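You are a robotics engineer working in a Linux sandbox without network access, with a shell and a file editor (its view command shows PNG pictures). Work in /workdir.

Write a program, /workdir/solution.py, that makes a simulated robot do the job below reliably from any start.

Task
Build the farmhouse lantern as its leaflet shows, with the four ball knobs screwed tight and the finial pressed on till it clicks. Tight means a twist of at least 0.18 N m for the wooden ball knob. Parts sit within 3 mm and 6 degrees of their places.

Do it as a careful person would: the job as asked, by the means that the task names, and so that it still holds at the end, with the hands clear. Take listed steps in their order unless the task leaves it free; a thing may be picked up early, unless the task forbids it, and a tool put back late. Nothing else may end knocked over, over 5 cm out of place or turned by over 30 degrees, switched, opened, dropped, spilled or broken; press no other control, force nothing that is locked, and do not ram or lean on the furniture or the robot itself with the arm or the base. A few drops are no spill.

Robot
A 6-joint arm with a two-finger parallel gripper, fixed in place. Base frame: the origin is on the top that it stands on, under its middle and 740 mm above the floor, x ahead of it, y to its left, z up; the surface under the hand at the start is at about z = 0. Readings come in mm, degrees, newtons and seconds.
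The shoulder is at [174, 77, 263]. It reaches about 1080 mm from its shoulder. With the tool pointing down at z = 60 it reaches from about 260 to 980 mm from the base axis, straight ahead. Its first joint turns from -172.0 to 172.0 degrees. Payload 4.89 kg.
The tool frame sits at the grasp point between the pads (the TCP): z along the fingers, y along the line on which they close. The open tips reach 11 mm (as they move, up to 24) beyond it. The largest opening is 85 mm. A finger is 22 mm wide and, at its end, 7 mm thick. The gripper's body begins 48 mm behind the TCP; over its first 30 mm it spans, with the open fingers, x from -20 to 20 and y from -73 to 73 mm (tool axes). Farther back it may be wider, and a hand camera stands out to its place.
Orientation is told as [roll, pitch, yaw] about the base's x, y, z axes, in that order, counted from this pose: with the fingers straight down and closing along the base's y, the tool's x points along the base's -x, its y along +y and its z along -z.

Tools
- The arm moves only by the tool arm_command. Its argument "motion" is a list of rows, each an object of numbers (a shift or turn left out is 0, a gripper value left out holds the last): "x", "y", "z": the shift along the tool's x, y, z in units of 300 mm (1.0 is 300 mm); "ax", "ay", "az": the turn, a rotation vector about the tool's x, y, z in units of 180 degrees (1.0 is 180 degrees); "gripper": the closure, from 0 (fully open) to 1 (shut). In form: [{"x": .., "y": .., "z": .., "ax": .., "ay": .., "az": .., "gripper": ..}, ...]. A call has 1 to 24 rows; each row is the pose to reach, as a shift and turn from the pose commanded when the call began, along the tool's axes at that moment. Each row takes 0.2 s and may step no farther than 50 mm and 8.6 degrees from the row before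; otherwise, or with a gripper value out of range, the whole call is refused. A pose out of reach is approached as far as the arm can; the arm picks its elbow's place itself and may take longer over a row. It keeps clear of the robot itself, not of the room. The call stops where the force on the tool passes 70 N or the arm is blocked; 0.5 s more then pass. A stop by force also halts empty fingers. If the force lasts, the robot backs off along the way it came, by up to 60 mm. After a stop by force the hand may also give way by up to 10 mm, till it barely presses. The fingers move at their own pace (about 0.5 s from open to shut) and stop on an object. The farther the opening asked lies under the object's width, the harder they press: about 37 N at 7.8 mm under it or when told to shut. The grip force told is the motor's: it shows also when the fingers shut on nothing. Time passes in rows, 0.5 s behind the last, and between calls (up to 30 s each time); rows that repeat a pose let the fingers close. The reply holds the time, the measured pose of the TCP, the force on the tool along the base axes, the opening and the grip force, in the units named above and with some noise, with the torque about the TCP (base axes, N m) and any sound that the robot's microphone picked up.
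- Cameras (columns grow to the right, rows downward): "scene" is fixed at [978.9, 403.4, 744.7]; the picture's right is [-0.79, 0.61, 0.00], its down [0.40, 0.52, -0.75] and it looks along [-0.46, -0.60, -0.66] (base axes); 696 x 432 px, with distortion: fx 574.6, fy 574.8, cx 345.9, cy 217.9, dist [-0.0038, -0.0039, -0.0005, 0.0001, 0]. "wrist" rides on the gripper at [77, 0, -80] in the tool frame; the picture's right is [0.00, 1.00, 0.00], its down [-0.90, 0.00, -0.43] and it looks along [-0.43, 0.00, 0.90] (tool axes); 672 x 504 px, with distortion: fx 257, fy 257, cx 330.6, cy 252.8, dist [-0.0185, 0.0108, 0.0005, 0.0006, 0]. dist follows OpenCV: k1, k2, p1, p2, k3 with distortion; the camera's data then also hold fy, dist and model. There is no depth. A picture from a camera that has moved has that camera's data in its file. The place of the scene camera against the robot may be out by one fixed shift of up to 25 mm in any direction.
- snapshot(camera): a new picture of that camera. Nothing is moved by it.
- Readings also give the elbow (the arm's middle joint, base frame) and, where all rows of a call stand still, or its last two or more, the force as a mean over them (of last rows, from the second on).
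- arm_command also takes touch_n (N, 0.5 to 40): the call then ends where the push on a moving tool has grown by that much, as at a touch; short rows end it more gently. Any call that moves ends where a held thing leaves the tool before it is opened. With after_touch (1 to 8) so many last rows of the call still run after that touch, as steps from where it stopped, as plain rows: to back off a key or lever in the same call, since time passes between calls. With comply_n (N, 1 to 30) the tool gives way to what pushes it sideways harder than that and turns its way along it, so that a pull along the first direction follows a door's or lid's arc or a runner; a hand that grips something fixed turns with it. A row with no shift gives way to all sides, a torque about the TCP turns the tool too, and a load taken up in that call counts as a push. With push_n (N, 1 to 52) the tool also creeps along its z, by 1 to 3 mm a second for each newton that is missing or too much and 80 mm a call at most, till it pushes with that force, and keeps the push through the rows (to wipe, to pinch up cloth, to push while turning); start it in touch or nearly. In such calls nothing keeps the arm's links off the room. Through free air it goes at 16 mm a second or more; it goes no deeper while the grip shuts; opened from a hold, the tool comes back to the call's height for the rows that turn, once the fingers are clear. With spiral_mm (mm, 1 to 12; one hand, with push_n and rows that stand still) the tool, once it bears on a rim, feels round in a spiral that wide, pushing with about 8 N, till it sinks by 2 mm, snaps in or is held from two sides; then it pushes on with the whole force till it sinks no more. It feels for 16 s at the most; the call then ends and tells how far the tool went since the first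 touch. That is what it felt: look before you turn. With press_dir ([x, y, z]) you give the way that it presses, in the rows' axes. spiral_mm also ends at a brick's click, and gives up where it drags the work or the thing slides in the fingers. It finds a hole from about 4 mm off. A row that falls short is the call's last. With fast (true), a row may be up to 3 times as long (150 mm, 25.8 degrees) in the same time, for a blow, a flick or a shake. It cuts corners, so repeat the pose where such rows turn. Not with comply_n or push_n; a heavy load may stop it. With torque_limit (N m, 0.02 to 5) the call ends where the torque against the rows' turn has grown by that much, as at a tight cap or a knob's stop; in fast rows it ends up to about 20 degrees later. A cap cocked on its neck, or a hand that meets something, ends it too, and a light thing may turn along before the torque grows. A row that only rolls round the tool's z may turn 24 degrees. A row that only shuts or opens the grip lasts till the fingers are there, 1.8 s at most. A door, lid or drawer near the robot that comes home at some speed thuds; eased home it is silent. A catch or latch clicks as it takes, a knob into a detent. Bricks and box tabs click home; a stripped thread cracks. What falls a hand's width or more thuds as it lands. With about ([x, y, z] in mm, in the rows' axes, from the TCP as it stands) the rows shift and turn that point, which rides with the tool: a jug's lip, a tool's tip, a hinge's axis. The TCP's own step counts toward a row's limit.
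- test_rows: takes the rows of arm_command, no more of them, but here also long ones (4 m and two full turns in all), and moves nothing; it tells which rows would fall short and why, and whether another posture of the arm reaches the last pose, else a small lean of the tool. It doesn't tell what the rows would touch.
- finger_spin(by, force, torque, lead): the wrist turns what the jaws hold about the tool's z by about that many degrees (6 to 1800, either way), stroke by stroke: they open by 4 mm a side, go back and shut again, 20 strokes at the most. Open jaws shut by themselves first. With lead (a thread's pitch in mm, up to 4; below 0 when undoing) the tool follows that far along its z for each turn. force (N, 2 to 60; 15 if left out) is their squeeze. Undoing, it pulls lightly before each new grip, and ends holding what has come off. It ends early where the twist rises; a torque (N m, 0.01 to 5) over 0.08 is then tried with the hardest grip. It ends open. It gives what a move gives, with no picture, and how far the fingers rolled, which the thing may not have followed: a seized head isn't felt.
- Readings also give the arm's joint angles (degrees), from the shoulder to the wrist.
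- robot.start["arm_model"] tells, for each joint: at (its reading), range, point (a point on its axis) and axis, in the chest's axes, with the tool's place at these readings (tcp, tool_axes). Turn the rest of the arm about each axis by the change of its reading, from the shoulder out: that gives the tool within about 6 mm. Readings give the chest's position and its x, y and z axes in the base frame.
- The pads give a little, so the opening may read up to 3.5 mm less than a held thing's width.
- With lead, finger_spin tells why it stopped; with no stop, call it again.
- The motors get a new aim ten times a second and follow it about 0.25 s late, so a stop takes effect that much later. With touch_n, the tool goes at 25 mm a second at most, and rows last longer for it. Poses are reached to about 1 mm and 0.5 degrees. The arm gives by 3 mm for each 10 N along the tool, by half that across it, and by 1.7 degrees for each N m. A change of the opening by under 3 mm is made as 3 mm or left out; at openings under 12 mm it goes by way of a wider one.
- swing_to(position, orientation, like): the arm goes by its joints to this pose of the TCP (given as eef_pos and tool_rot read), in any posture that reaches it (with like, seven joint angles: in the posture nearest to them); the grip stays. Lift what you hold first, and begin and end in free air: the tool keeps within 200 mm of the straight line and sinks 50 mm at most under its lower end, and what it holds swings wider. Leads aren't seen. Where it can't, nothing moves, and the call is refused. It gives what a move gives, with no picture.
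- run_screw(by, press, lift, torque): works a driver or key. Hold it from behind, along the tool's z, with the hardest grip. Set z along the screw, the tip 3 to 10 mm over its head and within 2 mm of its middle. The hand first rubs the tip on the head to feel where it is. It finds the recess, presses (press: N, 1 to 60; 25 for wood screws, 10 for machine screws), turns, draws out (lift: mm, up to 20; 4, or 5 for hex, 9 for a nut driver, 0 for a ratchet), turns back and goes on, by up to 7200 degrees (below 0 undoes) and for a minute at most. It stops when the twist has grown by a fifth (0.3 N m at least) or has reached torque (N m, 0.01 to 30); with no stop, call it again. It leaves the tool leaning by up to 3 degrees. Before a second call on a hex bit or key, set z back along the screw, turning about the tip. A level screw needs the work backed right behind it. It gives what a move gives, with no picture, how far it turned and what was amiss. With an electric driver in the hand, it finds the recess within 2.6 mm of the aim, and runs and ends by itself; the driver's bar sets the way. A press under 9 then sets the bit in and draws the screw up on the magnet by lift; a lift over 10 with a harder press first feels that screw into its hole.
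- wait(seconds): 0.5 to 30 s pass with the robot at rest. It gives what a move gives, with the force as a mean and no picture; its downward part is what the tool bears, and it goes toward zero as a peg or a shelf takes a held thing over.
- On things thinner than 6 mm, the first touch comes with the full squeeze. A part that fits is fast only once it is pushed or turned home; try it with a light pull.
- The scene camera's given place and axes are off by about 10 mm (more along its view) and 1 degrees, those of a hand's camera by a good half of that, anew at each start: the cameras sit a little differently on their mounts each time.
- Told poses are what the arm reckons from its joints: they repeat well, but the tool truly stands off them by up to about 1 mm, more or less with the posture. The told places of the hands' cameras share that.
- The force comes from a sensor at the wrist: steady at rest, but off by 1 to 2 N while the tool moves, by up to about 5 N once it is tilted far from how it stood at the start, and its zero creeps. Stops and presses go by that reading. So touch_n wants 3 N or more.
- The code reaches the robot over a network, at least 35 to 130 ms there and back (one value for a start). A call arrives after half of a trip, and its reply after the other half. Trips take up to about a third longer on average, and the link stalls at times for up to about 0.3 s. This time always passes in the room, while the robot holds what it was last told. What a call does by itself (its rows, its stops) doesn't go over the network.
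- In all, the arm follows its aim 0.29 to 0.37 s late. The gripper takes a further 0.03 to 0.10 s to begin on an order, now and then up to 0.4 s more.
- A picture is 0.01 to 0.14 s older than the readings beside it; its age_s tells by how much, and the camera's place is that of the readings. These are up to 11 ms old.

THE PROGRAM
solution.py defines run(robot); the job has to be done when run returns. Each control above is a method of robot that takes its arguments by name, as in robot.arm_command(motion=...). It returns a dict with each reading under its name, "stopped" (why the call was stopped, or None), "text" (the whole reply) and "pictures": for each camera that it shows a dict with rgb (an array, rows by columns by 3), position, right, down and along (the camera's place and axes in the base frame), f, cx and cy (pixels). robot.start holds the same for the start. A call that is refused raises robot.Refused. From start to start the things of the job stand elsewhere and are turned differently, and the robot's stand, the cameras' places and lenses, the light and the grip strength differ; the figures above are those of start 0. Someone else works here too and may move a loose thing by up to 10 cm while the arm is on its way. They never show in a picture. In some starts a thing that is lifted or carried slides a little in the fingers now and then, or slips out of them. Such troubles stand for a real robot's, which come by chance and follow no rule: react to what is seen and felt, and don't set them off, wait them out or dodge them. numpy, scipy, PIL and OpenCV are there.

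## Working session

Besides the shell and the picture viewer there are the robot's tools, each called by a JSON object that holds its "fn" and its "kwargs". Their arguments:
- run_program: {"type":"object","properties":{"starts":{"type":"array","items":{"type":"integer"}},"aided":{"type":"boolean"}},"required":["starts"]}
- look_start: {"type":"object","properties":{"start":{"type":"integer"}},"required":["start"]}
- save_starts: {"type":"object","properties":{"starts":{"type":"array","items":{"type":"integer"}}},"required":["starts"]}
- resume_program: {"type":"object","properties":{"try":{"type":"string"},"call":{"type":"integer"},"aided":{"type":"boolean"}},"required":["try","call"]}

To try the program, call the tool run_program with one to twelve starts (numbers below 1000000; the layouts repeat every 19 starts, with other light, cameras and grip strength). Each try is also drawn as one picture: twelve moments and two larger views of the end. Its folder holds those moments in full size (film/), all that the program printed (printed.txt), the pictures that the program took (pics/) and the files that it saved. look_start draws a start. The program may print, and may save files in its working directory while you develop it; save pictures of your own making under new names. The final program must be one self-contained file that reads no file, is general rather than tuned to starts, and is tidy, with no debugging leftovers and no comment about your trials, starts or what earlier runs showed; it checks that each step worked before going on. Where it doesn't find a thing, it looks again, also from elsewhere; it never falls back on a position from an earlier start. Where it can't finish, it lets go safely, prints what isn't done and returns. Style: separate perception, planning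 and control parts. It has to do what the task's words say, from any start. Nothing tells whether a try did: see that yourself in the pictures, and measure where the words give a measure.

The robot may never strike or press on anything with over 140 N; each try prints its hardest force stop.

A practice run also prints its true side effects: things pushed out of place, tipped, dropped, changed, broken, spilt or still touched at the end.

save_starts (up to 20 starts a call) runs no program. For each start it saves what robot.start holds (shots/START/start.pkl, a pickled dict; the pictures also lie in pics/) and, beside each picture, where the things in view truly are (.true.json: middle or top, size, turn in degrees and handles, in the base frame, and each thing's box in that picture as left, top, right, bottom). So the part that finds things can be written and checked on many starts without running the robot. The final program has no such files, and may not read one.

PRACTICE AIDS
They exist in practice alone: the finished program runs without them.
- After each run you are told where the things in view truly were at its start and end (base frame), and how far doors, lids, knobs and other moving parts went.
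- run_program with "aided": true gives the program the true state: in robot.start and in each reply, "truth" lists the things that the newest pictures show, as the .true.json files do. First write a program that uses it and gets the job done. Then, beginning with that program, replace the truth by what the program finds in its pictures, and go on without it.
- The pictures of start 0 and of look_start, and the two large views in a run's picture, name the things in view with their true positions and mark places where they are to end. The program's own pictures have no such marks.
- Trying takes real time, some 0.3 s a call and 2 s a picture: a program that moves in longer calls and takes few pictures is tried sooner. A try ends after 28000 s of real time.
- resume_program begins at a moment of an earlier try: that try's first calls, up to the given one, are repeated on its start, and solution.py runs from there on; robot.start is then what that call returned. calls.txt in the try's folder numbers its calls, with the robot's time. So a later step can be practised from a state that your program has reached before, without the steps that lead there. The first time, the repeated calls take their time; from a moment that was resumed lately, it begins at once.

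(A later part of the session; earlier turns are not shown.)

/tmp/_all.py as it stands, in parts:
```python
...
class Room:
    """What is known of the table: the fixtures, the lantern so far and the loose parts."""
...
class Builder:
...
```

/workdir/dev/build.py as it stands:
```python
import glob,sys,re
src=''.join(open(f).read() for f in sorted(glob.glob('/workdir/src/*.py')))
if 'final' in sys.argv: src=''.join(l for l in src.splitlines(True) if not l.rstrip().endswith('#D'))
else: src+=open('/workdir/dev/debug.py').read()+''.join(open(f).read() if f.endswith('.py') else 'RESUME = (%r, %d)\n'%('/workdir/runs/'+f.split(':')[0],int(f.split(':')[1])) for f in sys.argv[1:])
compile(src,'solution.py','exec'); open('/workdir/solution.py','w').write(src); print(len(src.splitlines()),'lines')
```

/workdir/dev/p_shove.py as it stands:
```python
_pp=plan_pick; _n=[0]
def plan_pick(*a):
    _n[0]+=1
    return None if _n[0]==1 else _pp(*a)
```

{"fn": "resume_program", "kwargs": {"try": "024_start60", "call": 554}}

```text
start 60: the program ran to its end; ended at 1691 s after 148 calls; force stops 0; side effects: none; picture: runs/025_start60/film.png
truly, at the start (base frame, mm): slate lantern base middle [456.0, -186.0, 98.0], turned -93.0 degrees; candle cup middle [495.0, -402.0, 20.0], turned -73.0 degrees; flameless candle middle [384.0, -410.0, 51.0], turned -180.0 degrees; lantern rail middle [274.0, -113.0, 7.0], turned -4.0 degrees; lantern rail middle [613.0, -228.0, 16.0], turned -93.0 degrees; lantern rail middle [263.0, -195.0, 16.0], turned -143.0 degrees; lantern rail middle [602.0, -34.0, 7.0], turned 176.0 degrees; white spindle middle [319.0, -417.0, 49.0], turned 8.0 degrees; white spindle middle [603.0, -395.0, 49.0], turned 69.0 degrees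; white spindle middle [137.0, -299.0, 49.0], turned 129.0 degrees; white spindle middle [632.0, -461.0, 49.0], turned -17.0 degrees; lantern rail middle [244.0, -284.0, 16.0], turned -180.0 degrees; lantern rail middle [418.0, -316.0, 16.0], turned 11.0 degrees; lantern rail middle [244.0, -341.0, 16.0], turned 179.0 degrees; lantern rail middle [689.0, -374.0, 16.0], turned -85.0 degrees; lantern roof middle [52.0, -421.0, 37.0], turned -157.0 degrees
truly, at the end (base frame, mm): slate lantern base middle [455.0, -185.0, 98.0], turned -93.0 degrees; candle cup middle [455.0, -186.0, 42.0], turned -76.0 degrees; flameless candle middle [455.0, -187.0, 85.0], turned -168.0 degrees; lantern rail middle [505.0, -189.0, 160.0], turned 87.0 degrees; lantern rail middle [405.0, -183.0, 38.0], turned -93.0 degrees; lantern rail middle [457.0, -136.0, 146.0], turned 177.0 degrees; lantern rail middle [452.0, -235.0, 52.0], turned 177.0 degrees; white spindle middle [408.0, -133.0, 99.0], turned 5.0 degrees; white spindle middle [502.0, -239.0, 99.0], turned 66.0 degrees; white spindle middle [507.0, -139.0, 99.0], turned -20.0 degrees; lantern rail middle [458.0, -136.0, 52.0], turned 177.0 degrees; lantern rail middle [453.0, -236.0, 146.0], turned 177.0 degrees; lantern rail middle [505.0, -189.0, 38.0], turned -93.0 degrees; lantern roof middle [454.0, -186.0, 195.0], turned 177.0 degrees; wooden ball knob middle [402.0, -233.0, 190.0], turned 172.0 degrees; wooden ball knob middle [408.0, -133.0, 190.0], turned 87.0 degrees
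The lantern is built.
```

```bash
cd /workdir; grep -v "\] rows" runs/025_start60/log.txt | cut -c1-190 | head -32; python dev/build.py 024_start60:554 dev/p_shove.py
```

```text
[554] ===== 18 knob [ 50. -50. 166.] clock 1281.4
[563] examine knob [443. -93.  15.] tilt 0.0 hd 0.0 sc 0.50 -> knob [441.8 -95.   13.6] tilt 90.7 hd -168.6 sc 0.69 3
[563] plan knob [441.8 -95.   13.6] tilt 90.7 hd -168.6 sc 0.69 merit -1 lean 36 knob [ 650.5 -245.5   23. ] tilt 90.7 hd -18.6 sc 0.00
[566] pregrasp knob [441.8 -95.   13.6] tilt 90.7 hd -168.6 sc 0.69 -> knob [441.1 -94.8  13.5] tilt 90.8 hd -168.3 sc 0.79
[570] gripped 0.31 30.4 [ 0.08  0.41 -0.64]
[576] down [-0.17  0.03 -1.48]
[587] examine knob [ 650.5 -245.5   23. ] tilt 90.7 hd -18.6 sc 1.00 -> knob [ 652.7 -241.3   22.5] tilt 90.6 hd -25.4 sc 0.83 3
[587] plan knob [ 652.7 -241.3   22.5] tilt 90.6 hd -25.4 sc 0.83 merit 19 lean 45 knob [ 650.5 -245.5   24. ] tilt 0.0 hd 60.0 sc 0.00
[590] pregrasp knob [ 652.7 -241.3   22.5] tilt 90.6 hd -25.4 sc 0.83 -> knob [ 652.8 -241.    22.3] tilt 90.6 hd -25.2 sc 0.81
[594] gripped 0.59 27.9 [0.33 0.32 0.08]
[599] down [-0.12 -0.18  0.04]
[610] examine knob [ 650.5 -245.5   24. ] tilt 0.0 hd -0.0 sc 1.00 -> knob [ 650.1 -246.3   23.7] tilt 0.0 hd 0.0 sc 0.76 3
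[610] plan knob [ 650.1 -246.3   23.7] tilt 0.0 hd 0.0 sc 0.76 merit 14 lean 0 None
[613] pregrasp knob [ 650.1 -246.3   23.7] tilt 0.0 hd 0.0 sc 0.76 -> knob [ 649.8 -246.1   23.6] tilt 0.1 hd 0.0 sc 0.81
[617] gripped 0.66 27.9 [-0.03  0.25 -0.23]
[622] pin 0.77 [ 0.86  0.08 -0.  ]
[622] sight held 0.70 [ 0.31  0.27 34.21] [ 0.12  0.27 -0.32] [0.02 0.02 0.  ] base 0.65 [ 0.24 -0.31  0.27] [-0.29 -0.38 -0.34]
[624] left 8.46 rise 12.0 short 0 [0.03 0.45 8.46]
[625] spin 1440 0.26 [ 507.  -139.   214.8] -184.1 F [1.0, 0.2, -0.6] M [-0.04, 0.17, 0.0] op 41.9 None ['fingers rolled: 1140.0', 'strokes: 7']
[627] spin 1440 0.26 [ 506.6 -137.9  211.9] -184.2 F [1.4, -0.3, -0.6] M [0.03, 0.23, 0.0] op 41.9 None ['fingers rolled: 900.0', 'strokes: 6']
[629] spin 1440 0.26 [ 508.2 -138.8  210.3] -43.3 F [0.8, -0.1, -0.9] M [-0.01, 0.16, -0.01] op 41.5 the twist at the wrist rose to the torque asked for ['fingers rolled: 382.0', 'strokes: 5
[632] placed 0.84 [ 0.75 -0.3  -0.68] 0.5
[632] ===== 19 finial [  0.   0. 206.] clock 1589.4
[638] examine finial [ 777.7 -497.8   11.5] tilt 90.6 hd 179.7 sc 0.75 -> finial [ 777.9 -498.7   10.3] tilt 90.2 hd 178.2 sc 0.70 2
[638] plan finial [ 777.9 -498.7   10.3] tilt 90.2 hd 178.2 sc 0.70 merit 18 lean 0 finial [ 675.5 -370.5   20. ] tilt 90.0 hd -150.0 sc 0.00
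[641] pregrasp finial [ 777.9 -498.7   10.3] tilt 90.2 hd 178.2 sc 0.70 -> finial [ 777.9 -498.3   10.3] tilt 90.2 hd 178.5 sc 0.72
[645] gripped 0.67 22.0 [ 0.9   0.22 -1.74]
[649] down [ 0.42  0.02 -1.45]
[657] examine finial [ 675.5 -370.5   20. ] tilt 90.0 hd -150.0 sc 1.00 -> finial [ 675.9 -371.6   19.4] tilt 90.4 hd -149.7 sc 0.83 2
[657] plan finial [ 675.9 -371.6   19.4] tilt 90.4 hd -149.7 sc 0.83 merit 18 lean 40 finial [ 675.5 -370.5   30. ] tilt 0.0 hd -150.0 sc 0.00
[660] pregrasp finial [ 675.9 -371.6   19.4] tilt 90.4 hd -149.7 sc 0.83 -> finial [ 675.7 -371.5   19.4] tilt 90.7 hd -149.6 sc 0.60
[664] gripped 0.58 22.0 [ 0.12 -0.03  5.93]
2202 lines
```

```bash
cd /workdir; for d in runs/02[12345]_*; do awk -v d=${d:5} '/=====/{s=$4} /sight held/{l=$0; gsub(/[\[\]]/," "); if ($4<0.55 || $8*$8>6 || $10*$10>6 || $12*$12>16) printf "%s %s %s sc %s dx %s dz %s sw %s\n", d, s, $1, $4, $8, $10, $12}' $d/log.txt; done | grep -v -E "021_start19| knob " ; cat runs/02[12345]_*/log.txt | grep -c "sight held"
```

```text
021_start21 candle 70 sc 0.51 dx 0.14 dz -2.03 sw -0.51
021_start22 candle 70 sc 0.48 dx 0.44 dz -1.83 sw -0.83
021_start22 candle 72 sc 0.53 dx 0.05 dz -0.09 sw -0.02
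021_start30 cup 46 sc 0.52 dx 0.23 dz -0.39 sw 0.59
021_start30 cup 48 sc 0.52 dx -0.17 dz 0.21 sw -0.77
021_start30 candle 72 sc 0.50 dx -0.16 dz -1.89 sw -0.73
021_start30 candle 74 sc 0.46 dx -0.29 dz 2.09 sw 0.84
021_start34 candle 70 sc 0.44 dx -0.34 dz 0.05 sw -0.24
021_start34 spindle 195 sc 0.53 dx -0.44 dz -0.09 sw -0.24
021_start35 cup 48 sc 0.54 dx -0.02 dz 0.03 sw -0.15
021_start35 candle 70 sc 0.42 dx -0.56 dz 0.15 sw 0.21
021_start35 candle 72 sc 0.44 dx 0.15 dz -0.41 sw -0.14
021_start35 spindle 732 sc 0.66 dx -3.43 dz -0.28 sw -2.87
021_start35 spindle 930 sc 0.66 dx -2.87 dz -0.14 sw -2.28
021_start35 spindle 1041 sc 0.62 dx -3.04 dz -0.81 sw -2.17
021_start36 cup 48 sc 0.54 dx 0.12 dz -0.07 sw 0.14
021_start36 candle 72 sc 0.47 dx 0.08 dz -2.3 sw -1.45
021_start36 candle 74 sc 0.48 dx 0.06 dz -0.12 sw -0.07
021_start36 spindle 195 sc 0.54 dx 0.09 dz 0.07 sw 0.16
021_start36 spindle 268 sc 0.49 dx 0.14 dz 0.59 sw 0.53
021_start37 cup 48 sc 0.54 dx -0.13 dz 0.12 sw 0.
021_start37 candle 70 sc 0.52 dx 0.04 dz -1.68 sw -1.04
021_start37 candle 72 sc 0.51 dx 0.02 dz -0.08 sw -0.05
022_start10 cup 46 sc 0.51 dx 0.18 dz 0.51 sw 1.23
022_start10 cup 48 sc 0.45 dx -0.11 dz 0.14 sw -0.32
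022_start10 candle 70 sc 0.43 dx -0.22 dz -1.39 sw -0.46
022_start10 candle 72 sc 0.46 dx 0.04 dz -0.6 sw -0.41
022_start13 cup 46 sc 0.54 dx 0.44 dz 0.02 sw 1.15
022_start13 cup 48 sc 0.48 dx -0.22 dz 0.19 sw -0.12
022_start13 candle 88 sc 0.53 dx 0.14 dz -2.04 sw -0.82
022_start13 candle 90 sc 0.51 dx 0.12 dz -0.13 sw 0.01
022_start13 spindle 334 sc 0.51 dx -0.11 dz 0.2 sw 0.05
022_start14 cup 48 sc 0.50 dx 0. dz 0.01 sw -0.11
022_start14 candle 70 sc 0.46 dx -0.01 dz -1.43 sw -0.8
022_start14 candle 72 sc 0.49 dx -0.01 dz -0.21 sw -0.2
022_start14 spindle 241 sc 0.48 dx -0.57 dz 0.68 sw 0.54
022_start34 candle 70 sc 0.50 dx -0.11 dz -2.04 sw -0.83
022_start35 candle 70 sc 0.42 dx 0.02 dz 0.62 sw -0.09
022_start35 candle 72 sc 0.51 dx 0.53 dz -2.49 sw -0.72
022_start35 spindle 386 sc 0.54 dx 0.18 dz 0.15 sw 0.64
022_start37 cup 48 sc 0.54 dx -0.16 dz 0.13 sw -0.2
022_start37 candle 70 sc 0.48 dx 0.27 dz -1.58 sw -0.89
022_start37 candle 72 sc 0.49 dx -0.03 dz 0. sw -0.09
022_start37 rail 146 sc 0.84 dx 0.27 dz 3.3 sw -0.02
022_start37 rail 292 sc 0.83 dx 0.07 dz 3.46 sw -0.21
022_start4 cup 48 sc 0.53 dx 0.24 dz -0.24 sw 0.55
022_start4 candle 70 sc 0.48 dx -0. dz -2.37 sw -1.
022_start4 candle 72 sc 0.49 dx 0.02 dz -0.11 sw -0.13
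022_start7 candle 70 sc 0.53 dx 0.6 dz -2.2 sw -0.86
022_start8 candle 70 sc 0.52 dx -0.12 dz -2.43 sw -0.95
022_start8 candle 72 sc 0.53 dx 0.11 dz -0.19 sw 0.04
022_start9 cup 46 sc 0.50 dx 0.36 dz 0.4 sw 1.61
022_start9 cup 48 sc 0.41 dx -0.33 dz 0.39 sw -1.34
022_start9 candle 70 sc 0.45 dx 0.03 dz -1.78 sw -0.74
022_start9 candle 72 sc 0.45 dx -0.21 dz 0.13 sw -0.09
023_start38 cup 49 sc 0.53 dx 0.03 dz -0.02 sw -0.02
023_start38 candle 71 sc 0.50 dx 0.12 dz -2.16 sw -0.34
023_start38 candle 73 sc 0.54 dx -0.12 dz -0.05 sw -0.16
023_start39 cup 46 sc 0.50 dx -0.03 dz 0.5 sw 1.45
023_start39 cup 48 sc 0.53 dx -0.32 dz 0.38 sw -0.7
023_start39 candle 70 sc 0.46 dx 0.25 dz -1.82 sw -0.63
023_start39 candle 72 sc 0.53 dx -0.01 dz -0.08 sw -0.12
023_start40 cup 48 sc 0.49 dx 0.12 dz -0.11 sw 0.05
023_start40 candle 131 sc 0.43 dx 0.17 dz -2.29 sw -0.55
023_start40 candle 133 sc 0.43 dx 0. dz -0.02 sw 0.
023_start40 spindle 362 sc 0.47 dx 0.1 dz 0.47 sw 0.45
023_start40 roof 523 sc 0.69 dx -0.29 dz 6.97 sw -0.38
023_start41 cup 46 sc 0.49 dx 0.11 dz 0.65 sw 1.63
023_start41 cup 48 sc 0.43 dx -0.15 dz 0.15 sw -0.22
023_start41 candle 70 sc 0.42 dx 0.33 dz -2.1 sw -1.46
023_start41 candle 72 sc 0.48 dx 0.03 dz -0.3 sw -0.22
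023_start41 spindle 193 sc 0.50 dx 0.27 dz 1.17 sw 0.44
023_start41 spindle 282 sc 0.43 dx -1.6 dz 0.3 sw -0.73
023_start41 spindle 306 sc 0.44 dx 0.36 dz 0.46 sw 0.37
023_start43 cup 46 sc 0.47 dx -0.46 dz 0.35 sw 1.04
023_start43 cup 48 sc 0.49 dx -0.03 dz 0.04 sw -0.23
023_start43 candle 70 sc 0.43 dx -0.17 dz -1.43 sw -0.81
023_start43 candle 72 sc 0.40 dx 0.04 dz -0.09 sw -0.05
023_start43 spindle 303 sc 0.51 dx -0.01 dz 0.31 sw 0.43
023_start44 candle 70 sc 0.50 dx 0.33 dz -2.24 sw -1.4
023_start44 spindle 244 sc 0.41 dx -0.4 dz 0.25 sw -0.31
023_start49 cup 46 sc 0.51 dx -0.1 dz 0.85 sw 0.55
023_start49 candle 70 sc 0.42 dx 0.02 dz -1.6 sw -0.55
023_start49 candle 72 sc 0.48 dx -0.11 dz -0.16 sw -0.27
023_start49 spindle 217 sc 0.52 dx 0.05 dz 0.92 sw 0.55
023_start50 cup 46 sc 0.54 dx -0.57 dz 0.65 sw 0.89
023_start50 candle 70 sc 0.45 dx -0.06 dz -1.57 sw -0.83
023_start50 candle 72 sc 0.52 dx 0.11 dz -0.18 sw -0.06
023_start50 spindle 281 sc 0.54 dx -0.37 dz 0.44 sw 0.21
023_start51 cup 48 sc 0.52 dx -0.17 dz 0.2 sw -0.27
023_start51 candle 70 sc 0.47 dx 0.39 dz -2.74 sw -0.72
023_start51 candle 72 sc 0.51 dx -0.03 dz -0.13 sw -0.16
023_start52 cup 46 sc 0.51 dx -0.07 dz 0.46 sw 1.63
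023_start52 cup 48 sc 0.45 dx -0.06 dz 0.08 sw -0.32
023_start52 candle 72 sc 0.42 dx -0.27 dz -1.45 sw -0.54
023_start52 candle 74 sc 0.44 dx -0.06 dz -0.01 sw -0.1
023_start52 rail 122 sc 0.76 dx 0. dz 2.58 sw 0.
023_start52 spindle 193 sc 0.54 dx -0.29 dz 0.56 sw 0.51
023_start52 spindle 241 sc 0.41 dx -0.71 dz 0.66 sw 0.3
023_start52 spindle 287 sc 0.46 dx -0.56 dz 0.66 sw 0.51
023_start54 cup 46 sc 0.48 dx 0.5 dz 1.1 sw 1.22
023_start54 cup 48 sc 0.44 dx -0.09 dz 0.06 sw -0.1
023_start54 candle 70 sc 0.39 dx 0.07 dz -2.07 sw -0.52
023_start54 candle 72 sc 0.42 dx 0.05 dz -0.23 sw -0.16
023_start55 candle 70 sc 0.47 dx 0.06 dz -1.93 sw -0.65
023_start55 candle 72 sc 0.48 dx 0.03 dz -0.2 sw -0.13
023_start55 spindle 307 sc 0.52 dx -0.25 dz 0.29 sw 0.14
023_start55 roof 430 sc 0.71 dx -1.11 dz 5.01 sw 0.3
024_start59 candle 70 sc 0.48 dx -0.39 dz 0.37 sw 0.09
024_start59 candle 72 sc 0.52 dx -0. dz 0.14 sw 0.1
024_start60 cup 48 sc 0.52 dx 0.08 dz -0.07 sw 0.05
024_start60 candle 72 sc 0.47 dx -0.73 dz -1.86 sw -0.23
024_start60 candle 74 sc 0.50 dx 0.01 dz -0.09 sw -0.06
024_start60 spindle 241 sc 0.47 dx 0.01 dz 0.4 sw 0.67
024_start60 spindle 265 sc 0.51 dx -0.22 dz 0.35 sw 0.28
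024_start61 cup 46 sc 0.53 dx 0.55 dz 0.91 sw 1.43
024_start61 cup 48 sc 0.49 dx -0.18 dz 0.2 sw -0.08
024_start61 candle 70 sc 0.40 dx 0.65 dz -2.34 sw -1.01
024_start61 candle 72 sc 0.41 dx 0.08 dz -0. sw 0.23
024_start61 spindle 247 sc 0.53 dx -0.12 dz 0.45 sw 0.34
024_start62 cup 46 sc 0.53 dx 0.19 dz 0.05 sw 0.94
024_start62 cup 48 sc 0.47 dx -0.08 dz 0.07 sw -0.45
024_start62 candle 70 sc 0.45 dx -0.3 dz -0.46 sw -0.58
024_start62 candle 72 sc 0.45 dx -0.01 dz -0.09 sw -0.08
024_start68 cup 46 sc 0.48 dx -0.04 dz -0.03 sw 0.64
024_start68 cup 48 sc 0.51 dx 0. dz 0.03 sw -0.3
024_start68 candle 115 sc 0.43 dx 0.08 dz 0.15 sw -0.22
024_start68 candle 117 sc 0.42 dx -0.14 dz 0.32 sw 0.06
024_start68 spindle 286 sc 0.53 dx 0.17 dz 0.19 sw 0.64
024_start69 cup 48 sc 0.53 dx 0.08 dz -0.07 sw 0.08
024_start69 candle 70 sc 0.47 dx -0.1 dz -1.67 sw -0.75
024_start69 candle 72 sc 0.53 dx 0.07 dz -0.24 sw -0.11
024_start69 spindle 278 sc 0.53 dx -0.51 dz 0.66 sw 0.26
024_start69 spindle 302 sc 0.53 dx -0.35 dz 0.33 sw 0.15
024_start71 cup 46 sc 0.52 dx -0.3 dz 0.73 sw 0.89
024_start71 cup 48 sc 0.51 dx -0.14 dz 0.13 sw -0.17
024_start71 candle 72 sc 0.44 dx -0.35 dz -1.91 sw -0.77
024_start71 candle 74 sc 0.48 dx 0.04 dz -0.19 sw -0.11
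024_start71 rail 146 sc 0.79 dx 0.52 dz 3.48 sw 0.41
024_start71 rail 172 sc 0.84 dx -0.48 dz 3.2 sw -0.15
024_start71 spindle 287 sc 0.40 dx 0.17 dz 0.56 sw 0.37
024_start71 spindle 331 sc 0.46 dx -0.17 dz 0.61 sw 0.3
024_start71 spindle 344 sc 0.49 dx -0.26 dz -0.26 sw -0.03
024_start72 candle 70 sc 0.48 dx 0.25 dz -1.69 sw -0.86
024_start72 spindle 270 sc 0.53 dx -0.34 dz 0.34 sw 0.09
024_start72 roof 498 sc 0.73 dx 0.78 dz 3.86 sw -0.53
024_start74 candle 88 sc 0.51 dx 0.26 dz -2.43 sw -1.
024_start74 candle 90 sc 0.53 dx 0.1 dz -0.2 sw -0.05
024_start75 cup 48 sc 0.53 dx 0.16 dz -0.16 sw 0.21
024_start75 candle 70 sc 0.47 dx -0.02 dz -1.71 sw -0.78
024_start75 candle 72 sc 0.45 dx 0.12 dz 0.07 sw 0.15
946
```

{"fn": "resume_program", "kwargs": {"try": "024_start60", "call": 554}}

```text
start 60: the program ran to its end; ended at 1769 s after 195 calls; force stops 0; side effects: none; picture: runs/026_start60/film.png
truly, at the start (base frame, mm): slate lantern base middle [456.0, -186.0, 98.0], turned -93.0 degrees; candle cup middle [495.0, -402.0, 20.0], turned -73.0 degrees; flameless candle middle [384.0, -410.0, 51.0], turned -180.0 degrees; lantern rail middle [274.0, -113.0, 7.0], turned -4.0 degrees; lantern rail middle [613.0, -228.0, 16.0], turned -93.0 degrees; lantern rail middle [263.0, -195.0, 16.0], turned -143.0 degrees; lantern rail middle [602.0, -34.0, 7.0], turned 176.0 degrees; white spindle middle [319.0, -417.0, 49.0], turned 8.0 degrees; white spindle middle [603.0, -395.0, 49.0], turned 69.0 degrees; white spindle middle [137.0, -299.0, 49.0], turned 129.0 degrees; white spindle middle [632.0, -461.0, 49.0], turned -17.0 degrees; lantern rail middle [244.0, -284.0, 16.0], turned -180.0 degrees; lantern rail middle [418.0,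 -316.0, 16.0], turned 11.0 degrees; lantern rail middle [244.0, -341.0, 16.0], turned 179.0 degrees; lantern rail middle [689.0, -374.0, 16.0], turned -85.0 degrees; lantern roof middle [52.0, -421.0, 37.0], turned -157.0 degrees
truly, at the end (base frame, mm): slate lantern base middle [455.0, -186.0, 98.0], turned -93.0 degrees; candle cup middle [455.0, -186.0, 42.0], turned -76.0 degrees; flameless candle middle [455.0, -187.0, 85.0], turned -169.0 degrees; lantern rail middle [505.0, -189.0, 160.0], turned 86.0 degrees; lantern rail middle [405.0, -183.0, 38.0], turned -94.0 degrees; lantern rail middle [458.0, -136.0, 146.0], turned 176.0 degrees; lantern rail middle [452.0, -236.0, 52.0], turned 176.0 degrees; white spindle middle [409.0, -133.0, 99.0], turned 5.0 degrees; white spindle middle [502.0, -239.0, 99.0], turned 65.0 degrees; white spindle middle [508.0, -139.0, 99.0], turned -21.0 degrees; lantern rail middle [458.0, -136.0, 52.0], turned 177.0 degrees; lantern rail middle [405.0, -183.0, 160.0], turned 86.0 degrees; lantern rail middle [452.0, -236.0, 146.0], turned 176.0 degrees; lantern rail middle [505.0, -189.0, 38.0], turned -94.0 degrees; lantern roof middle [455.0, -186.0, 195.0], turned 177.0 degrees; wooden ball knob middle [402.0, -233.0, 190.0], turned 171.0 degrees
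The lantern is built.
```

```bash
cd /workdir; awk '/\] tow/{f=1} f' runs/026_start60/log.txt | head -9 | cut -c1-210; grep -E "TROUBLE|examine knob|look about|plan knob" runs/026_start60/log.txt | cut -c1-170
```

```text
[563] tow False knob [441.6 -95.1  13.7] tilt 90.7 hd -169.1 sc 0.66 [482.21 -79.18  30.9 ] [-0.3  -0.64 -0.71] [-108.33   19.1     0.  ] knob [338.2 -76.9  13.7] tilt 90.7 hd -169.1 sc 0.66
[565] rows 22 5.0 {} [495.2 -48.5 194.7] err [-0.05  0.61  0.3   0.1  -0.06 -0.17] F [0.7, 0.2, -1.2] op 5.9 None 
[566] rows 15 None {} [503.2 -33.5  80.7] err [0.07 0.82 0.3  0.09 0.13 0.12] F [1.4, 0.2, -1.6] op 5.9 None 
[567] rows 4 None {} [489.2 -63.1  48.9] err [-0.48  0.06  0.32  0.09  0.13  0.12] F [0.9, 0.1, -2.4] op 5.9 None 
[568] rows 7 None {'touch_n': 4} [482.3 -78.8  30.6] err [ 0.09  0.38 -0.3   0.09  0.13  0.12] F [1.2, 0.2, -1.8] op 5.9 None 
[569] rows 22 None {'touch_n': 6} [448.7 -72.7  32.3] err [51.58 -8.62  1.47 -0.17 -0.07  0.2 ] F [3.0, -0.4, 0.9] op 5.9 stopped in row 11: the force on the tool changed by as much as was asked; the commanded 
[570] rows 7 None {} [469.2 -28.3  92.1] err [-0.22 -0.66 -1.6  -0.    0.    0.  ] F [0.4, -0.3, -2.0] op 5.9 None 
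[572] rows 12 85.3 {} [389.5 -86.1 208.6] err [-0.39 -0.09 -1.4   0.02  0.1  -0.36] F [0.3, -0.6, 0.4] op 85.2 None 
[575] rows 11 85.3 {} [513.3 -86.4 169.1] err [-0.03 -0.39 -0.79 -0.14 -0.15 -0.04] F [-1.9, 1.2, 0.8] op 85.2 None 
[563] examine knob [443. -93.  15.] tilt 0.0 hd 0.0 sc 0.50 -> knob [441.6 -95.1  13.7] tilt 90.7 hd -169.1 sc 0.66 3
[582] examine knob [338.2 -76.9  13.7] tilt 90.7 hd -169.1 sc 0.66 -> knob [342.7 -81.2  22.9] tilt 90.1 hd 117.4 sc 0.08 4
[582] look about [389.89 -86.01   0.  ] ['knob [421.8 -93.   16.5] tilt 87.2 hd -2.1 sc 0.55']
[591] examine knob [421.8 -93.   16.5] tilt 87.2 hd -2.1 sc 0.55 -> knob [419.8 -93.7  14.8] tilt 127.6 hd -150.4 sc 0.67 3
[591] plan knob [419.8 -93.7  14.8] tilt 127.6 hd -150.4 sc 0.67 merit -0 lean 24 knob [ 650.5 -245.5   23.2] tilt 127.6 hd 179.6 sc 0.00
[613] examine knob [ 650.5 -245.5   23.2] tilt 127.6 hd 179.6 sc 1.00 -> knob [ 655.6 -246.8   22.5] tilt 90.5 hd 156.6 sc 0.83 3
[613] plan knob [ 655.6 -246.8   22.5] tilt 90.5 hd 156.6 sc 0.83 merit 20 lean 0 knob [ 650.5 -245.5   22.9] tilt 90.0 hd -120.0 sc 0.00
[635] examine knob [ 650.5 -245.5   22.9] tilt 90.0 hd -120.0 sc 1.00 -> knob [ 650.  -246.6   22.9] tilt 90.0 hd -121.9 sc 0.78 3
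[635] plan knob [ 650.  -246.6   22.9] tilt 90.0 hd -121.9 sc 0.78 merit 20 lean 45 knob [ 650.5 -245.5   24. ] tilt 0.0 hd -120.0 sc 0.00
[657] examine knob [ 650.5 -245.5   24. ] tilt 0.0 hd -0.0 sc 1.00 -> knob [ 650.6 -244.7   23.5] tilt 0.0 hd 0.0 sc 0.66 3
[657] plan knob [ 650.6 -244.7   23.5] tilt 0.0 hd 0.0 sc 0.66 merit 14 lean 0 None
```

```bash
cd /workdir; python dev/build.py; grep -n "^RESUME" solution.py; df -h /workdir | tail -1
```

```text
2197 lines
2168:RESUME = None
/dev/vda        252G   12G   70G  15% /
```

{"fn": "run_program", "kwargs": {"starts": [76,77,78,79,80,81,82,83,84,85]}}

```text
start 76: the program ran to its end; ended at 1590 s after 670 calls; force stops 1, the hardest at 70 N; side effects: none; picture: runs/027_start76/film.png
truly, at the start (base frame, mm): slate lantern base middle [478.0, -75.0, 94.0], turned 58.0 degrees; candle cup middle [508.0, -412.0, 20.0], turned 176.0 degrees; flameless candle middle [517.0, -325.0, 51.0], turned 79.0 degrees; lantern rail middle [272.0, -157.0, 16.0], turned -178.0 degrees; lantern rail middle [653.0, -97.0, 14.0], turned 131.0 degrees; lantern rail middle [272.0, -214.0, 16.0], turned -179.0 degrees; lantern rail middle [796.0, -129.0, 16.0], turned -34.0 degrees; white spindle middle [297.0, -357.0, 49.0], turned -62.0 degrees; white spindle middle [675.0, -453.0, 49.0], turned -10.0 degrees; white spindle middle [225.0, -419.0, 49.0], turned 126.0 degrees; white spindle middle [571.0, -433.0, 49.0], turned -51.0 degrees; lantern rail middle [284.0, -258.0, 16.0], turned 175.0 degrees; lantern rail middle [642.0, -270.0, 16.0], turned 176.0 degrees; lantern rail middle [77.0, -277.0, 16.0], turned -153.0 degrees; lantern rail middle [643.0, -327.0, 16.0], turned 175.0 degrees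; lantern roof middle [106.0, -432.0, 37.0], turned 109.0 degrees
truly, at the end (base frame, mm): slate lantern base middle [478.0, -73.0, 94.0], turned 58.0 degrees; candle cup middle [478.0, -76.0, 38.0], turned 174.0 degrees; flameless candle middle [478.0, -73.0, 81.0], turned 107.0 degrees; lantern rail middle [451.0, -112.0, 144.0], turned 148.0 degrees; lantern rail middle [435.0, -50.0, 32.0], turned 57.0 degrees; lantern rail middle [436.0, -43.0, 154.0], turned -122.0 degrees; lantern rail middle [505.0, -34.0, 46.0], turned -33.0 degrees; white spindle middle [493.0, -142.0, 98.0], turned -13.0 degrees; white spindle middle [462.0, -5.0, 91.0], turned 124.0 degrees; white spindle middle [547.0, -58.0, 94.0], turned -54.0 degrees; lantern rail middle [504.0, -28.0, 139.0], turned 148.0 degrees; lantern rail middle [520.0, -103.0, 35.0], turned -123.0 degrees; lantern rail middle [520.0, -96.0, 157.0], turned -122.0 degrees; lantern rail middle [452.0, -118.0, 50.0], turned -33.0 degrees; lantern roof middle [478.0, -67.0, 190.0], turned 148.0 degrees; wooden ball knob middle [493.0, -137.0, 189.0], turned -68.0 degrees
The lantern is built.

start 77: the program ran to its end; ended at 1610 s after 651 calls; force stops 0; side effects: none; picture: runs/027_start77/film.png
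truly, at the start (base frame, mm): slate lantern base middle [430.0, -255.0, 98.0], turned -180.0 degrees; candle cup middle [558.0, -431.0, 20.0], turned -153.0 degrees; flameless candle middle [389.0, -440.0, 51.0], turned 45.0 degrees; lantern rail middle [245.0, -170.0, 16.0], turned -178.0 degrees; lantern rail middle [763.0, -121.0, 15.0], turned 81.0 degrees; lantern rail middle [269.0, -212.0, 16.0], turned -3.0 degrees; lantern rail middle [612.0, -167.0, 16.0], turned 160.0 degrees; white spindle middle [278.0, -455.0, 49.0], turned -44.0 degrees; white spindle middle [692.0, -414.0, 49.0], turned -123.0 degrees; white spindle middle [186.0, -452.0, 49.0], turned 64.0 degrees; white spindle middle [469.0, -360.0, 49.0], turned 29.0 degrees; lantern rail middle [245.0, -284.0, 16.0], turned -180.0 degrees; lantern rail middle [615.0, -284.0, 16.0], turned 176.0 degrees; lantern rail middle [245.0, -341.0, 16.0], turned 179.0 degrees; lantern rail middle [615.0, -341.0, 16.0], turned 175.0 degrees; lantern roof middle [64.0, -365.0, 37.0], turned 53.0 degrees
truly, at the end (base frame, mm): slate lantern base middle [429.0, -255.0, 98.0], turned 180.0 degrees; candle cup middle [429.0, -255.0, 42.0], turned -153.0 degrees; flameless candle middle [429.0, -254.0, 85.0], turned 45.0 degrees; lantern rail middle [429.0, -304.0, 160.0], turned 180.0 degrees; lantern rail middle [479.0, -255.0, 146.0], turned 90.0 degrees; lantern rail middle [429.0, -205.0, 160.0], turned 0.0 degrees; lantern rail middle [379.0, -255.0, 146.0], turned 90.0 degrees; white spindle middle [379.0, -205.0, 99.0], turned -45.0 degrees; white spindle middle [479.0, -305.0, 99.0], turned 64.0 degrees; white spindle middle [480.0, -205.0, 99.0], turned 29.0 degrees; lantern rail middle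 [429.0, -205.0, 38.0], turned -180.0 degrees; lantern rail middle [429.0, -305.0, 38.0], turned 180.0 degrees; lantern rail middle [379.0, -254.0, 52.0], turned 90.0 degrees; lantern rail middle [479.0, -255.0, 52.0], turned 89.0 degrees; lantern roof middle [430.0, -254.0, 195.0], turned 90.0 degrees; wooden ball knob middle [379.0, -204.0, 190.0], turned -121.0 degrees
The lantern is built.

start 78: the program ran to its end; ended at 1504 s after 628 calls; force stops 0; side effects: none; picture: runs/027_start78/film.png
truly, at the start (base frame, mm): slate lantern base middle [418.0, -205.0, 98.0], turned -70.0 degrees; candle cup middle [467.0, -437.0, 20.0], turned -4.0 degrees; flameless candle middle [436.0, -359.0, 51.0], turned 79.0 degrees; lantern rail middle [245.0, -170.0, 16.0], turned -178.0 degrees; lantern rail middle [647.0, -148.0, 16.0], turned 42.0 degrees; lantern rail middle [245.0, -227.0, 16.0], turned -179.0 degrees; lantern rail middle [615.0, -227.0, 16.0], turned 177.0 degrees; white spindle middle [314.0, -403.0, 49.0], turned 13.0 degrees; white spindle middle [680.0, -420.0, 49.0], turned -152.0 degrees; white spindle middle [237.0, -456.0, 49.0], turned 154.0 degrees; white spindle middle [588.0, -455.0, 49.0], turned -20.0 degrees; lantern rail middle [245.0, -284.0, 16.0], turned -180.0 degrees; lantern rail middle [615.0, -284.0, 16.0], turned 176.0 degrees; lantern rail middle [245.0, -341.0, 16.0], turned 179.0 degrees; lantern rail middle [615.0, -341.0, 16.0], turned 175.0 degrees; lantern roof middle [27.0, -400.0, 37.0], turned 83.0 degrees
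truly, at the end (base frame, mm): slate lantern base middle [417.0, -205.0, 98.0], turned -70.0 degrees; candle cup middle [417.0, -205.0, 42.0], turned 1.0 degrees; flameless candle middle [417.0, -206.0, 85.0], turned 99.0 degrees; lantern rail middle [435.0, -251.0, 160.0], turned -160.0 degrees; lantern rail middle [370.0, -222.0, 52.0], turned 110.0 degrees; lantern rail middle [399.0, -158.0, 160.0], turned -160.0 degrees; lantern rail middle [464.0, -188.0, 52.0], turned 110.0 degrees; white spindle middle [447.0, -141.0, 99.0], turned 18.0 degrees; white spindle middle [352.0, -175.0, 99.0], turned 158.0 degrees; white spindle middle [482.0, -235.0, 99.0], turned -15.0 degrees; lantern rail middle [434.0, -252.0, 38.0], turned -160.0 degrees; lantern rail middle [400.0, -158.0, 38.0], turned -160.0 degrees; lantern rail middle [465.0, -188.0, 146.0], turned 110.0 degrees; lantern roof middle [417.0, -204.0, 195.0], turned 110.0 degrees; wooden ball knob middle [353.0, -175.0, 190.0], turned 158.0 degrees; wooden ball knob middle [447.0, -140.0, 190.0], turned 8.0 degrees
The lantern is built.

start 79: the program ran to its end; ended at 1501 s after 646 calls; force stops 0; side effects: none; picture: runs/027_start79/film.png
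truly, at the start (base frame, mm): slate lantern base middle [456.0, -186.0, 98.0], turned -93.0 degrees; candle cup middle [495.0, -402.0, 20.0], turned -73.0 degrees; flameless candle middle [384.0, -410.0, 51.0], turned -180.0 degrees; lantern rail middle [274.0, -113.0, 7.0], turned -4.0 degrees; lantern rail middle [613.0, -228.0, 16.0], turned -93.0 degrees; lantern rail middle [263.0, -195.0, 16.0], turned -143.0 degrees; lantern rail middle [602.0, -34.0, 7.0], turned 176.0 degrees; white spindle middle [319.0, -417.0, 49.0], turned 8.0 degrees; white spindle middle [603.0, -395.0, 49.0], turned 69.0 degrees; white spindle middle [137.0, -299.0, 49.0], turned 129.0 degrees; white spindle middle [632.0, -461.0, 49.0], turned -17.0 degrees; lantern rail middle [244.0, -284.0, 16.0], turned -180.0 degrees; lantern rail middle [418.0, -316.0, 16.0], turned 11.0 degrees; lantern rail middle [244.0, -341.0, 16.0], turned 179.0 degrees; lantern rail middle [689.0, -374.0, 16.0], turned -85.0 degrees; lantern roof middle [52.0, -421.0, 37.0], turned -157.0 degrees
truly, at the end (base frame, mm): slate lantern base middle [456.0, -185.0, 98.0], turned -93.0 degrees; candle cup middle [456.0, -186.0, 42.0], turned -77.0 degrees; flameless candle middle [456.0, -186.0, 85.0], turned -168.0 degrees; lantern rail middle [505.0, -188.0, 160.0], turned 87.0 degrees; lantern rail middle [406.0, -183.0, 38.0], turned -94.0 degrees; lantern rail middle [459.0, -136.0, 146.0], turned 176.0 degrees; lantern rail middle [459.0, -136.0, 52.0], turned 177.0 degrees; white spindle middle [409.0, -133.0, 99.0], turned 5.0 degrees; white spindle middle [403.0, -233.0, 99.0], turned 66.0 degrees; white spindle middle [502.0, -239.0, 99.0], turned 125.0 degrees; white spindle middle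 [509.0, -139.0, 99.0], turned -20.0 degrees; lantern rail middle [453.0, -236.0, 52.0], turned 177.0 degrees; lantern rail middle [453.0, -236.0, 146.0], turned 177.0 degrees; lantern rail middle [506.0, -189.0, 38.0], turned -94.0 degrees; lantern roof middle [456.0, -186.0, 195.0], turned 177.0 degrees; wooden ball knob middle [409.0, -133.0, 190.0], turned -157.0 degrees
The lantern is built.

start 80: the program ran to its end; ended at 1692 s after 701 calls; force stops 0; side effects: none; picture: runs/027_start80/film.png
truly, at the start (base frame, mm): slate lantern base middle [436.0, -245.0, 98.0], turned -180.0 degrees; candle cup middle [481.0, -400.0, 20.0], turned -180.0 degrees; flameless candle middle [391.0, -401.0, 51.0], turned -180.0 degrees; lantern rail middle [285.0, -122.0, 16.0], turned 39.0 degrees; lantern rail middle [755.0, -171.0, 16.0], turned -3.0 degrees; lantern rail middle [272.0, -216.0, 16.0], turned 5.0 degrees; lantern rail middle [620.0, -217.0, 16.0], turned 177.0 degrees; white spindle middle [321.0, -435.0, 49.0], turned -54.0 degrees; white spindle middle [551.0, -442.0, 49.0], turned -51.0 degrees; white spindle middle [227.0, -455.0, 49.0], turned 75.0 degrees; white spindle middle [652.0, -449.0, 49.0], turned 111.0 degrees; lantern rail middle [96.0, -318.0, 16.0], turned -16.0 degrees; lantern rail middle [621.0, -274.0, 16.0], turned 176.0 degrees; lantern rail middle [246.0, -371.0, 16.0], turned 177.0 degrees; lantern rail middle [661.0, -356.0, 16.0], turned -136.0 degrees; lantern roof middle [83.0, -439.0, 37.0], turned 90.0 degrees
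truly, at the end (base frame, mm): slate lantern base middle [435.0, -242.0, 98.0], turned 180.0 degrees; candle cup middle [435.0, -242.0, 42.0], turned -166.0 degrees; flameless candle middle [435.0, -243.0, 85.0], turned -166.0 degrees; lantern rail middle [435.0, -292.0, 160.0], turned 0.0 degrees; lantern rail middle [485.0, -242.0, 146.0], turned -90.0 degrees; lantern rail middle [435.0, -192.0, 38.0], turned 0.0 degrees; lantern rail middle [385.0, -242.0, 52.0], turned 90.0 degrees; white spindle middle [385.0, -192.0, 99.0], turned -55.0 degrees; white spindle middle [485.0, -192.0, 99.0], turned 75.0 degrees; white spindle middle [484.0, -292.0, 99.0], turned 110.0 degrees; lantern rail middle [435.0, -192.0, 160.0], turned 0.0 degrees; lantern rail middle [434.0, -292.0, 38.0], turned 180.0 degrees; lantern rail middle [385.0, -242.0, 146.0], turned 90.0 degrees; lantern rail middle [485.0, -242.0, 52.0], turned -90.0 degrees; lantern roof middle [435.0, -241.0, 195.0], turned 90.0 degrees; wooden ball knob middle [385.0, -192.0, 190.0], turned -131.0 degrees
The lantern is built.

start 81: the program ran to its end; ended at 1526 s after 634 calls; force stops 0; side effects: none; picture: runs/027_start81/film.png
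truly, at the start (base frame, mm): slate lantern base middle [429.0, -255.0, 98.0], turned -180.0 degrees; candle cup middle [685.0, -431.0, 20.0], turned -88.0 degrees; flameless candle middle [406.0, -425.0, 51.0], turned 149.0 degrees; lantern rail middle [261.0, -116.0, 13.0], turned 18.0 degrees; lantern rail middle [592.0, -51.0, 7.0], turned -85.0 degrees; lantern rail middle [244.0, -227.0, 16.0], turned -179.0 degrees; lantern rail middle [711.0, -48.0, 7.0], turned 36.0 degrees; white spindle middle [290.0, -401.0, 49.0], turned 5.0 degrees; white spindle middle [527.0, -401.0, 49.0], turned 164.0 degrees; white spindle middle [225.0, -330.0, 49.0], turned -55.0 degrees; white spindle middle [588.0, -459.0, 49.0], turned 86.0 degrees; lantern rail middle [244.0, -284.0, 16.0], turned -180.0 degrees; lantern rail middle [614.0, -283.0, 16.0], turned 176.0 degrees; lantern rail middle [169.0, -388.0, 16.0], turned -87.0 degrees; lantern rail middle [614.0, -340.0, 16.0], turned 175.0 degrees; lantern roof middle [-13.0, -360.0, 36.0], turned 113.0 degrees
truly, at the end (base frame, mm): slate lantern base middle [429.0, -254.0, 98.0], turned -180.0 degrees; candle cup middle [429.0, -254.0, 42.0], turned -89.0 degrees; flameless candle middle [430.0, -254.0, 85.0], turned 119.0 degrees; lantern rail middle [430.0, -304.0, 160.0], turned 0.0 degrees; lantern rail middle [479.0, -254.0, 52.0], turned -90.0 degrees; lantern rail middle [429.0, -304.0, 38.0], turned -180.0 degrees; lantern rail middle [429.0, -204.0, 160.0], turned 0.0 degrees; white spindle middle [378.0, -205.0, 99.0], turned 5.0 degrees; white spindle middle [378.0, -305.0, 99.0], turned 165.0 degrees; white spindle middle [479.0, -204.0, 99.0], turned -54.0 degrees; white spindle middle [479.0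, -304.0, 99.0], turned 87.0 degrees; lantern rail middle [379.0, -255.0, 146.0], turned 90.0 degrees; lantern rail middle [428.0, -204.0, 38.0], turned -180.0 degrees; lantern rail middle [479.0, -254.0, 146.0], turned -90.0 degrees; lantern rail middle [379.0, -254.0, 52.0], turned 90.0 degrees; lantern roof middle [429.0, -254.0, 195.0], turned 90.0 degrees
The lantern is built.

start 82: the program ran to its end; ended at 1636 s after 684 calls; force stops 0; side effects: none; picture: runs/027_start82/film.png
truly, at the start (base frame, mm): slate lantern base middle [495.0, -128.0, 96.0], turned -9.0 degrees; candle cup middle [525.0, -410.0, 20.0], turned 180.0 degrees; flameless candle middle [440.0, -452.0, 51.0], turned 83.0 degrees; lantern rail middle [357.0, -133.0, 16.0], turned -84.0 degrees; lantern rail middle [665.0, -170.0, 16.0], turned 178.0 degrees; lantern rail middle [295.0, -227.0, 16.0], turned -179.0 degrees; lantern rail middle [686.0, -71.0, 7.0], turned -4.0 degrees; white spindle middle [439.0, -372.0, 49.0], turned 178.0 degrees; white spindle middle [741.0, -437.0, 49.0], turned 56.0 degrees; white spindle middle [262.0, -464.0, 49.0], turned -71.0 degrees; white spindle middle [608.0, -408.0, 49.0], turned 88.0 degrees; lantern rail middle [295.0, -284.0, 16.0], turned 180.0 degrees; lantern rail middle [623.0, -263.0, 16.0], turned -168.0 degrees; lantern rail middle [309.0, -372.0, 16.0], turned -88.0 degrees; lantern rail middle [665.0, -341.0, 16.0], turned 175.0 degrees; lantern roof middle [110.0, -385.0, 37.0], turned 87.0 degrees
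truly, at the end (base frame, mm): slate lantern base middle [495.0, -120.0, 95.0], turned -9.0 degrees; candle cup middle [495.0, -124.0, 40.0], turned -159.0 degrees; flameless candle middle [495.0, -120.0, 82.0], turned 89.0 degrees; lantern rail middle [445.0, -117.0, 35.0], turned -99.0 degrees; lantern rail middle [487.0, -172.0, 54.0], turned 171.0 degrees; lantern rail middle [503.0, -75.0, 45.0], turned 171.0 degrees; lantern rail middle [487.0, -164.0, 147.0], turned -9.0 degrees; white spindle middle [536.0, -176.0, 101.0], turned -176.0 degrees; white spindle middle [453.0, -63.0, 91.0], turned 62.0 degrees; white spindle middle [552.0, -78.0, 93.0], turned 94.0 degrees; lantern rail middle [545.0, -122.0, 158.0], turned -99.0 degrees; lantern rail middle [544.0, -132.0, 36.0], turned -99.0 degrees; lantern rail middle [503.0, -67.0, 139.0], turned 171.0 degrees; lantern roof middle [495.0, -112.0, 192.0], turned 81.0 degrees; wooden ball knob middle [552.0, -70.0, 183.0], turned 57.0 degrees; wooden ball knob middle [438.0, -153.0, 190.0], turned -126.0 degrees
The lantern is built.

start 83: the program ran to its end; ended at 1550 s after 656 calls; force stops 0; side effects: none; picture: runs/027_start83/film.png
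truly, at the start (base frame, mm): slate lantern base middle [418.0, -162.0, 97.0], turned -175.0 degrees; candle cup middle [474.0, -409.0, 20.0], turned -180.0 degrees; flameless candle middle [595.0, -276.0, 51.0], turned 102.0 degrees; lantern rail middle [244.0, -170.0, 16.0], turned -178.0 degrees; lantern rail middle [607.0, -91.0, 13.0], turned 105.0 degrees; lantern rail middle [244.0, -227.0, 16.0], turned -179.0 degrees; lantern rail middle [719.0, -205.0, 16.0], turned -174.0 degrees; white spindle middle [361.0, -282.0, 49.0], turned 36.0 degrees; white spindle middle [556.0, -467.0, 49.0], turned -93.0 degrees; white spindle middle [178.0, -385.0, 49.0], turned 86.0 degrees; white spindle middle [579.0, -388.0, 49.0], turned -73.0 degrees; lantern rail middle [249.0, -276.0, 16.0], turned -10.0 degrees; lantern rail middle [435.0, -332.0, 16.0], turned -6.0 degrees; lantern rail middle [244.0, -341.0, 16.0], turned 179.0 degrees; lantern rail middle [614.0, -340.0, 16.0], turned 175.0 degrees; lantern roof middle [55.0, -348.0, 37.0], turned -147.0 degrees
truly, at the end (base frame, mm): slate lantern base middle [419.0, -159.0, 97.0], turned -178.0 degrees; candle cup middle [420.0, -160.0, 41.0], turned -178.0 degrees; flameless candle middle [420.0, -159.0, 84.0], turned 104.0 degrees; lantern rail middle [418.0, -111.0, 36.0], turned -178.0 degrees; lantern rail middle [469.0, -159.0, 51.0], turned -89.0 degrees; white spindle middle [467.0, -108.0, 96.0], turned 23.0 degrees; white spindle middle [471.0, -208.0, 99.0], turned -91.0 degrees; white spindle middle [367.0, -111.0, 96.0], turned -72.0 degrees; lantern rail middle [469.0, -157.0, 145.0], turned -88.0 degrees; lantern rail middle [421.0, -210.0, 38.0], turned 2.0 degrees; lantern rail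 middle [369.0, -161.0, 51.0], turned 91.0 degrees; lantern roof middle [419.0, -156.0, 194.0], turned -178.0 degrees; wooden ball knob middle [471.0, -205.0, 190.0], turned 166.0 degrees; wooden ball knob middle [368.0, -109.0, 187.0], turned 63.0 degrees; wooden ball knob middle [468.0, -106.0, 187.0], turned 179.0 degrees; wooden ball knob middle [371.0, -209.0, 190.0], turned 42.0 degrees
The lantern is built.

start 84: the program ran to its end; ended at 1601 s after 645 calls; force stops 0; side effects: none; picture: runs/027_start84/film.png
truly, at the start (base frame, mm): slate lantern base middle [434.0, -116.0, 95.0], turned -74.0 degrees; candle cup middle [475.0, -410.0, 20.0], turned -180.0 degrees; flameless candle middle [382.0, -431.0, 51.0], turned 51.0 degrees; lantern rail middle [252.0, -132.0, 16.0], turned 77.0 degrees; lantern rail middle [764.0, -146.0, 16.0], turned 107.0 degrees; lantern rail middle [245.0, -227.0, 16.0], turned -179.0 degrees; lantern rail middle [694.0, -143.0, 16.0], turned -97.0 degrees; white spindle middle [314.0, -400.0, 49.0], turned -98.0 degrees; white spindle middle [473.0, -283.0, 49.0], turned -175.0 degrees; white spindle middle [230.0, -395.0, 49.0], turned -151.0 degrees; white spindle middle [354.0, -307.0, 49.0], turned 123.0 degrees; lantern rail middle [245.0, -284.0, 16.0], turned -180.0 degrees; lantern rail middle [615.0, -284.0, 16.0], turned 176.0 degrees; lantern rail middle [245.0, -341.0, 16.0], turned 179.0 degrees; lantern rail middle [615.0, -341.0, 16.0], turned 175.0 degrees; lantern roof middle [23.0, -363.0, 37.0], turned -4.0 degrees
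truly, at the end (base frame, mm): slate lantern base middle [432.0, -114.0, 95.0], turned -74.0 degrees; candle cup middle [432.0, -117.0, 39.0], turned 148.0 degrees; flameless candle middle [432.0, -113.0, 82.0], turned 52.0 degrees; lantern rail middle [481.0, -104.0, 48.0], turned 106.0 degrees; white spindle middle [494.0, -148.0, 99.0], turned -97.0 degrees; white spindle middle [467.0, -52.0, 91.0], turned 124.0 degrees; lantern rail middle [446.0, -166.0, 39.0], turned -164.0 degrees; lantern rail middle [419.0, -70.0, 31.0], turned -164.0 degrees; lantern rail middle [481.0, -96.0, 142.0], turned 106.0 degrees; lantern roof middle [432.0, -105.0, 191.0], turned 16.0 degrees; wooden ball knob middle [370.0, -72.0, 184.0], turned 90.0 degrees; wooden ball knob middle [466.0, -45.0, 182.0], turned 45.0 degrees; wooden ball knob middle [494.0, -141.0, 189.0], turned -64.0 degrees; wooden ball knob middle [398.0, -168.0, 191.0], turned 157.0 degrees; white finial middle [432.0, -102.0, 232.0], turned 50.0 degrees; grey project board middle [430.0, -300.0, 5.0], turned -180.0 degrees
The lantern is built.

start 85: the program ran to its end; ended at 1545 s after 664 calls; force stops 0; side effects: none; picture: runs/027_start85/film.png
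truly, at the start (base frame, mm): slate lantern base middle [429.0, -254.0, 98.0], turned -180.0 degrees; candle cup middle [474.0, -409.0, 20.0], turned -180.0 degrees; flameless candle middle [397.0, -419.0, 51.0], turned 20.0 degrees; lantern rail middle [244.0, -170.0, 16.0], turned -178.0 degrees; lantern rail middle [721.0, -44.0, 7.0], turned -4.0 degrees; lantern rail middle [244.0, -227.0, 16.0], turned -179.0 degrees; lantern rail middle [614.0, -226.0, 16.0], turned 177.0 degrees; white spindle middle [277.0, -455.0, 49.0], turned -42.0 degrees; white spindle middle [564.0, -419.0, 49.0], turned -180.0 degrees; white spindle middle [105.0, -448.0, 49.0], turned 67.0 degrees; white spindle middle [682.0, -416.0, 49.0], turned -143.0 degrees; lantern rail middle [244.0, -284.0, 16.0], turned -180.0 degrees; lantern rail middle [614.0, -283.0, 16.0], turned 176.0 degrees; lantern rail middle [201.0, -333.0, 16.0], turned -9.0 degrees; lantern rail middle [614.0, -340.0, 16.0], turned 175.0 degrees; lantern roof middle [-10.0, -362.0, 36.0], turned -12.0 degrees
truly, at the end (base frame, mm): slate lantern base middle [429.0, -254.0, 98.0], turned 180.0 degrees; candle cup middle [429.0, -254.0, 42.0], turned 149.0 degrees; flameless candle middle [429.0, -255.0, 85.0], turned 19.0 degrees; lantern rail middle [479.0, -255.0, 146.0], turned -90.0 degrees; lantern rail middle [479.0, -255.0, 52.0], turned -91.0 degrees; lantern rail middle [429.0, -304.0, 160.0], turned 179.0 degrees; lantern rail middle [429.0, -305.0, 38.0], turned 180.0 degrees; white spindle middle [380.0, -204.0, 99.0], turned -43.0 degrees; white spindle middle [480.0, -205.0, 99.0], turned 180.0 degrees; white spindle middle [479.0, -305.0, 99.0], turned 66.0 degrees; lantern rail middle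 [430.0, -205.0, 160.0], turned 179.0 degrees; lantern rail middle [429.0, -205.0, 38.0], turned 180.0 degrees; lantern rail middle [379.0, -253.0, 146.0], turned -90.0 degrees; lantern rail middle [379.0, -254.0, 52.0], turned 89.0 degrees; lantern roof middle [430.0, -255.0, 195.0], turned -1.0 degrees; wooden ball knob middle [479.0, -305.0, 190.0], turned 91.0 degrees
The lantern is built.
```

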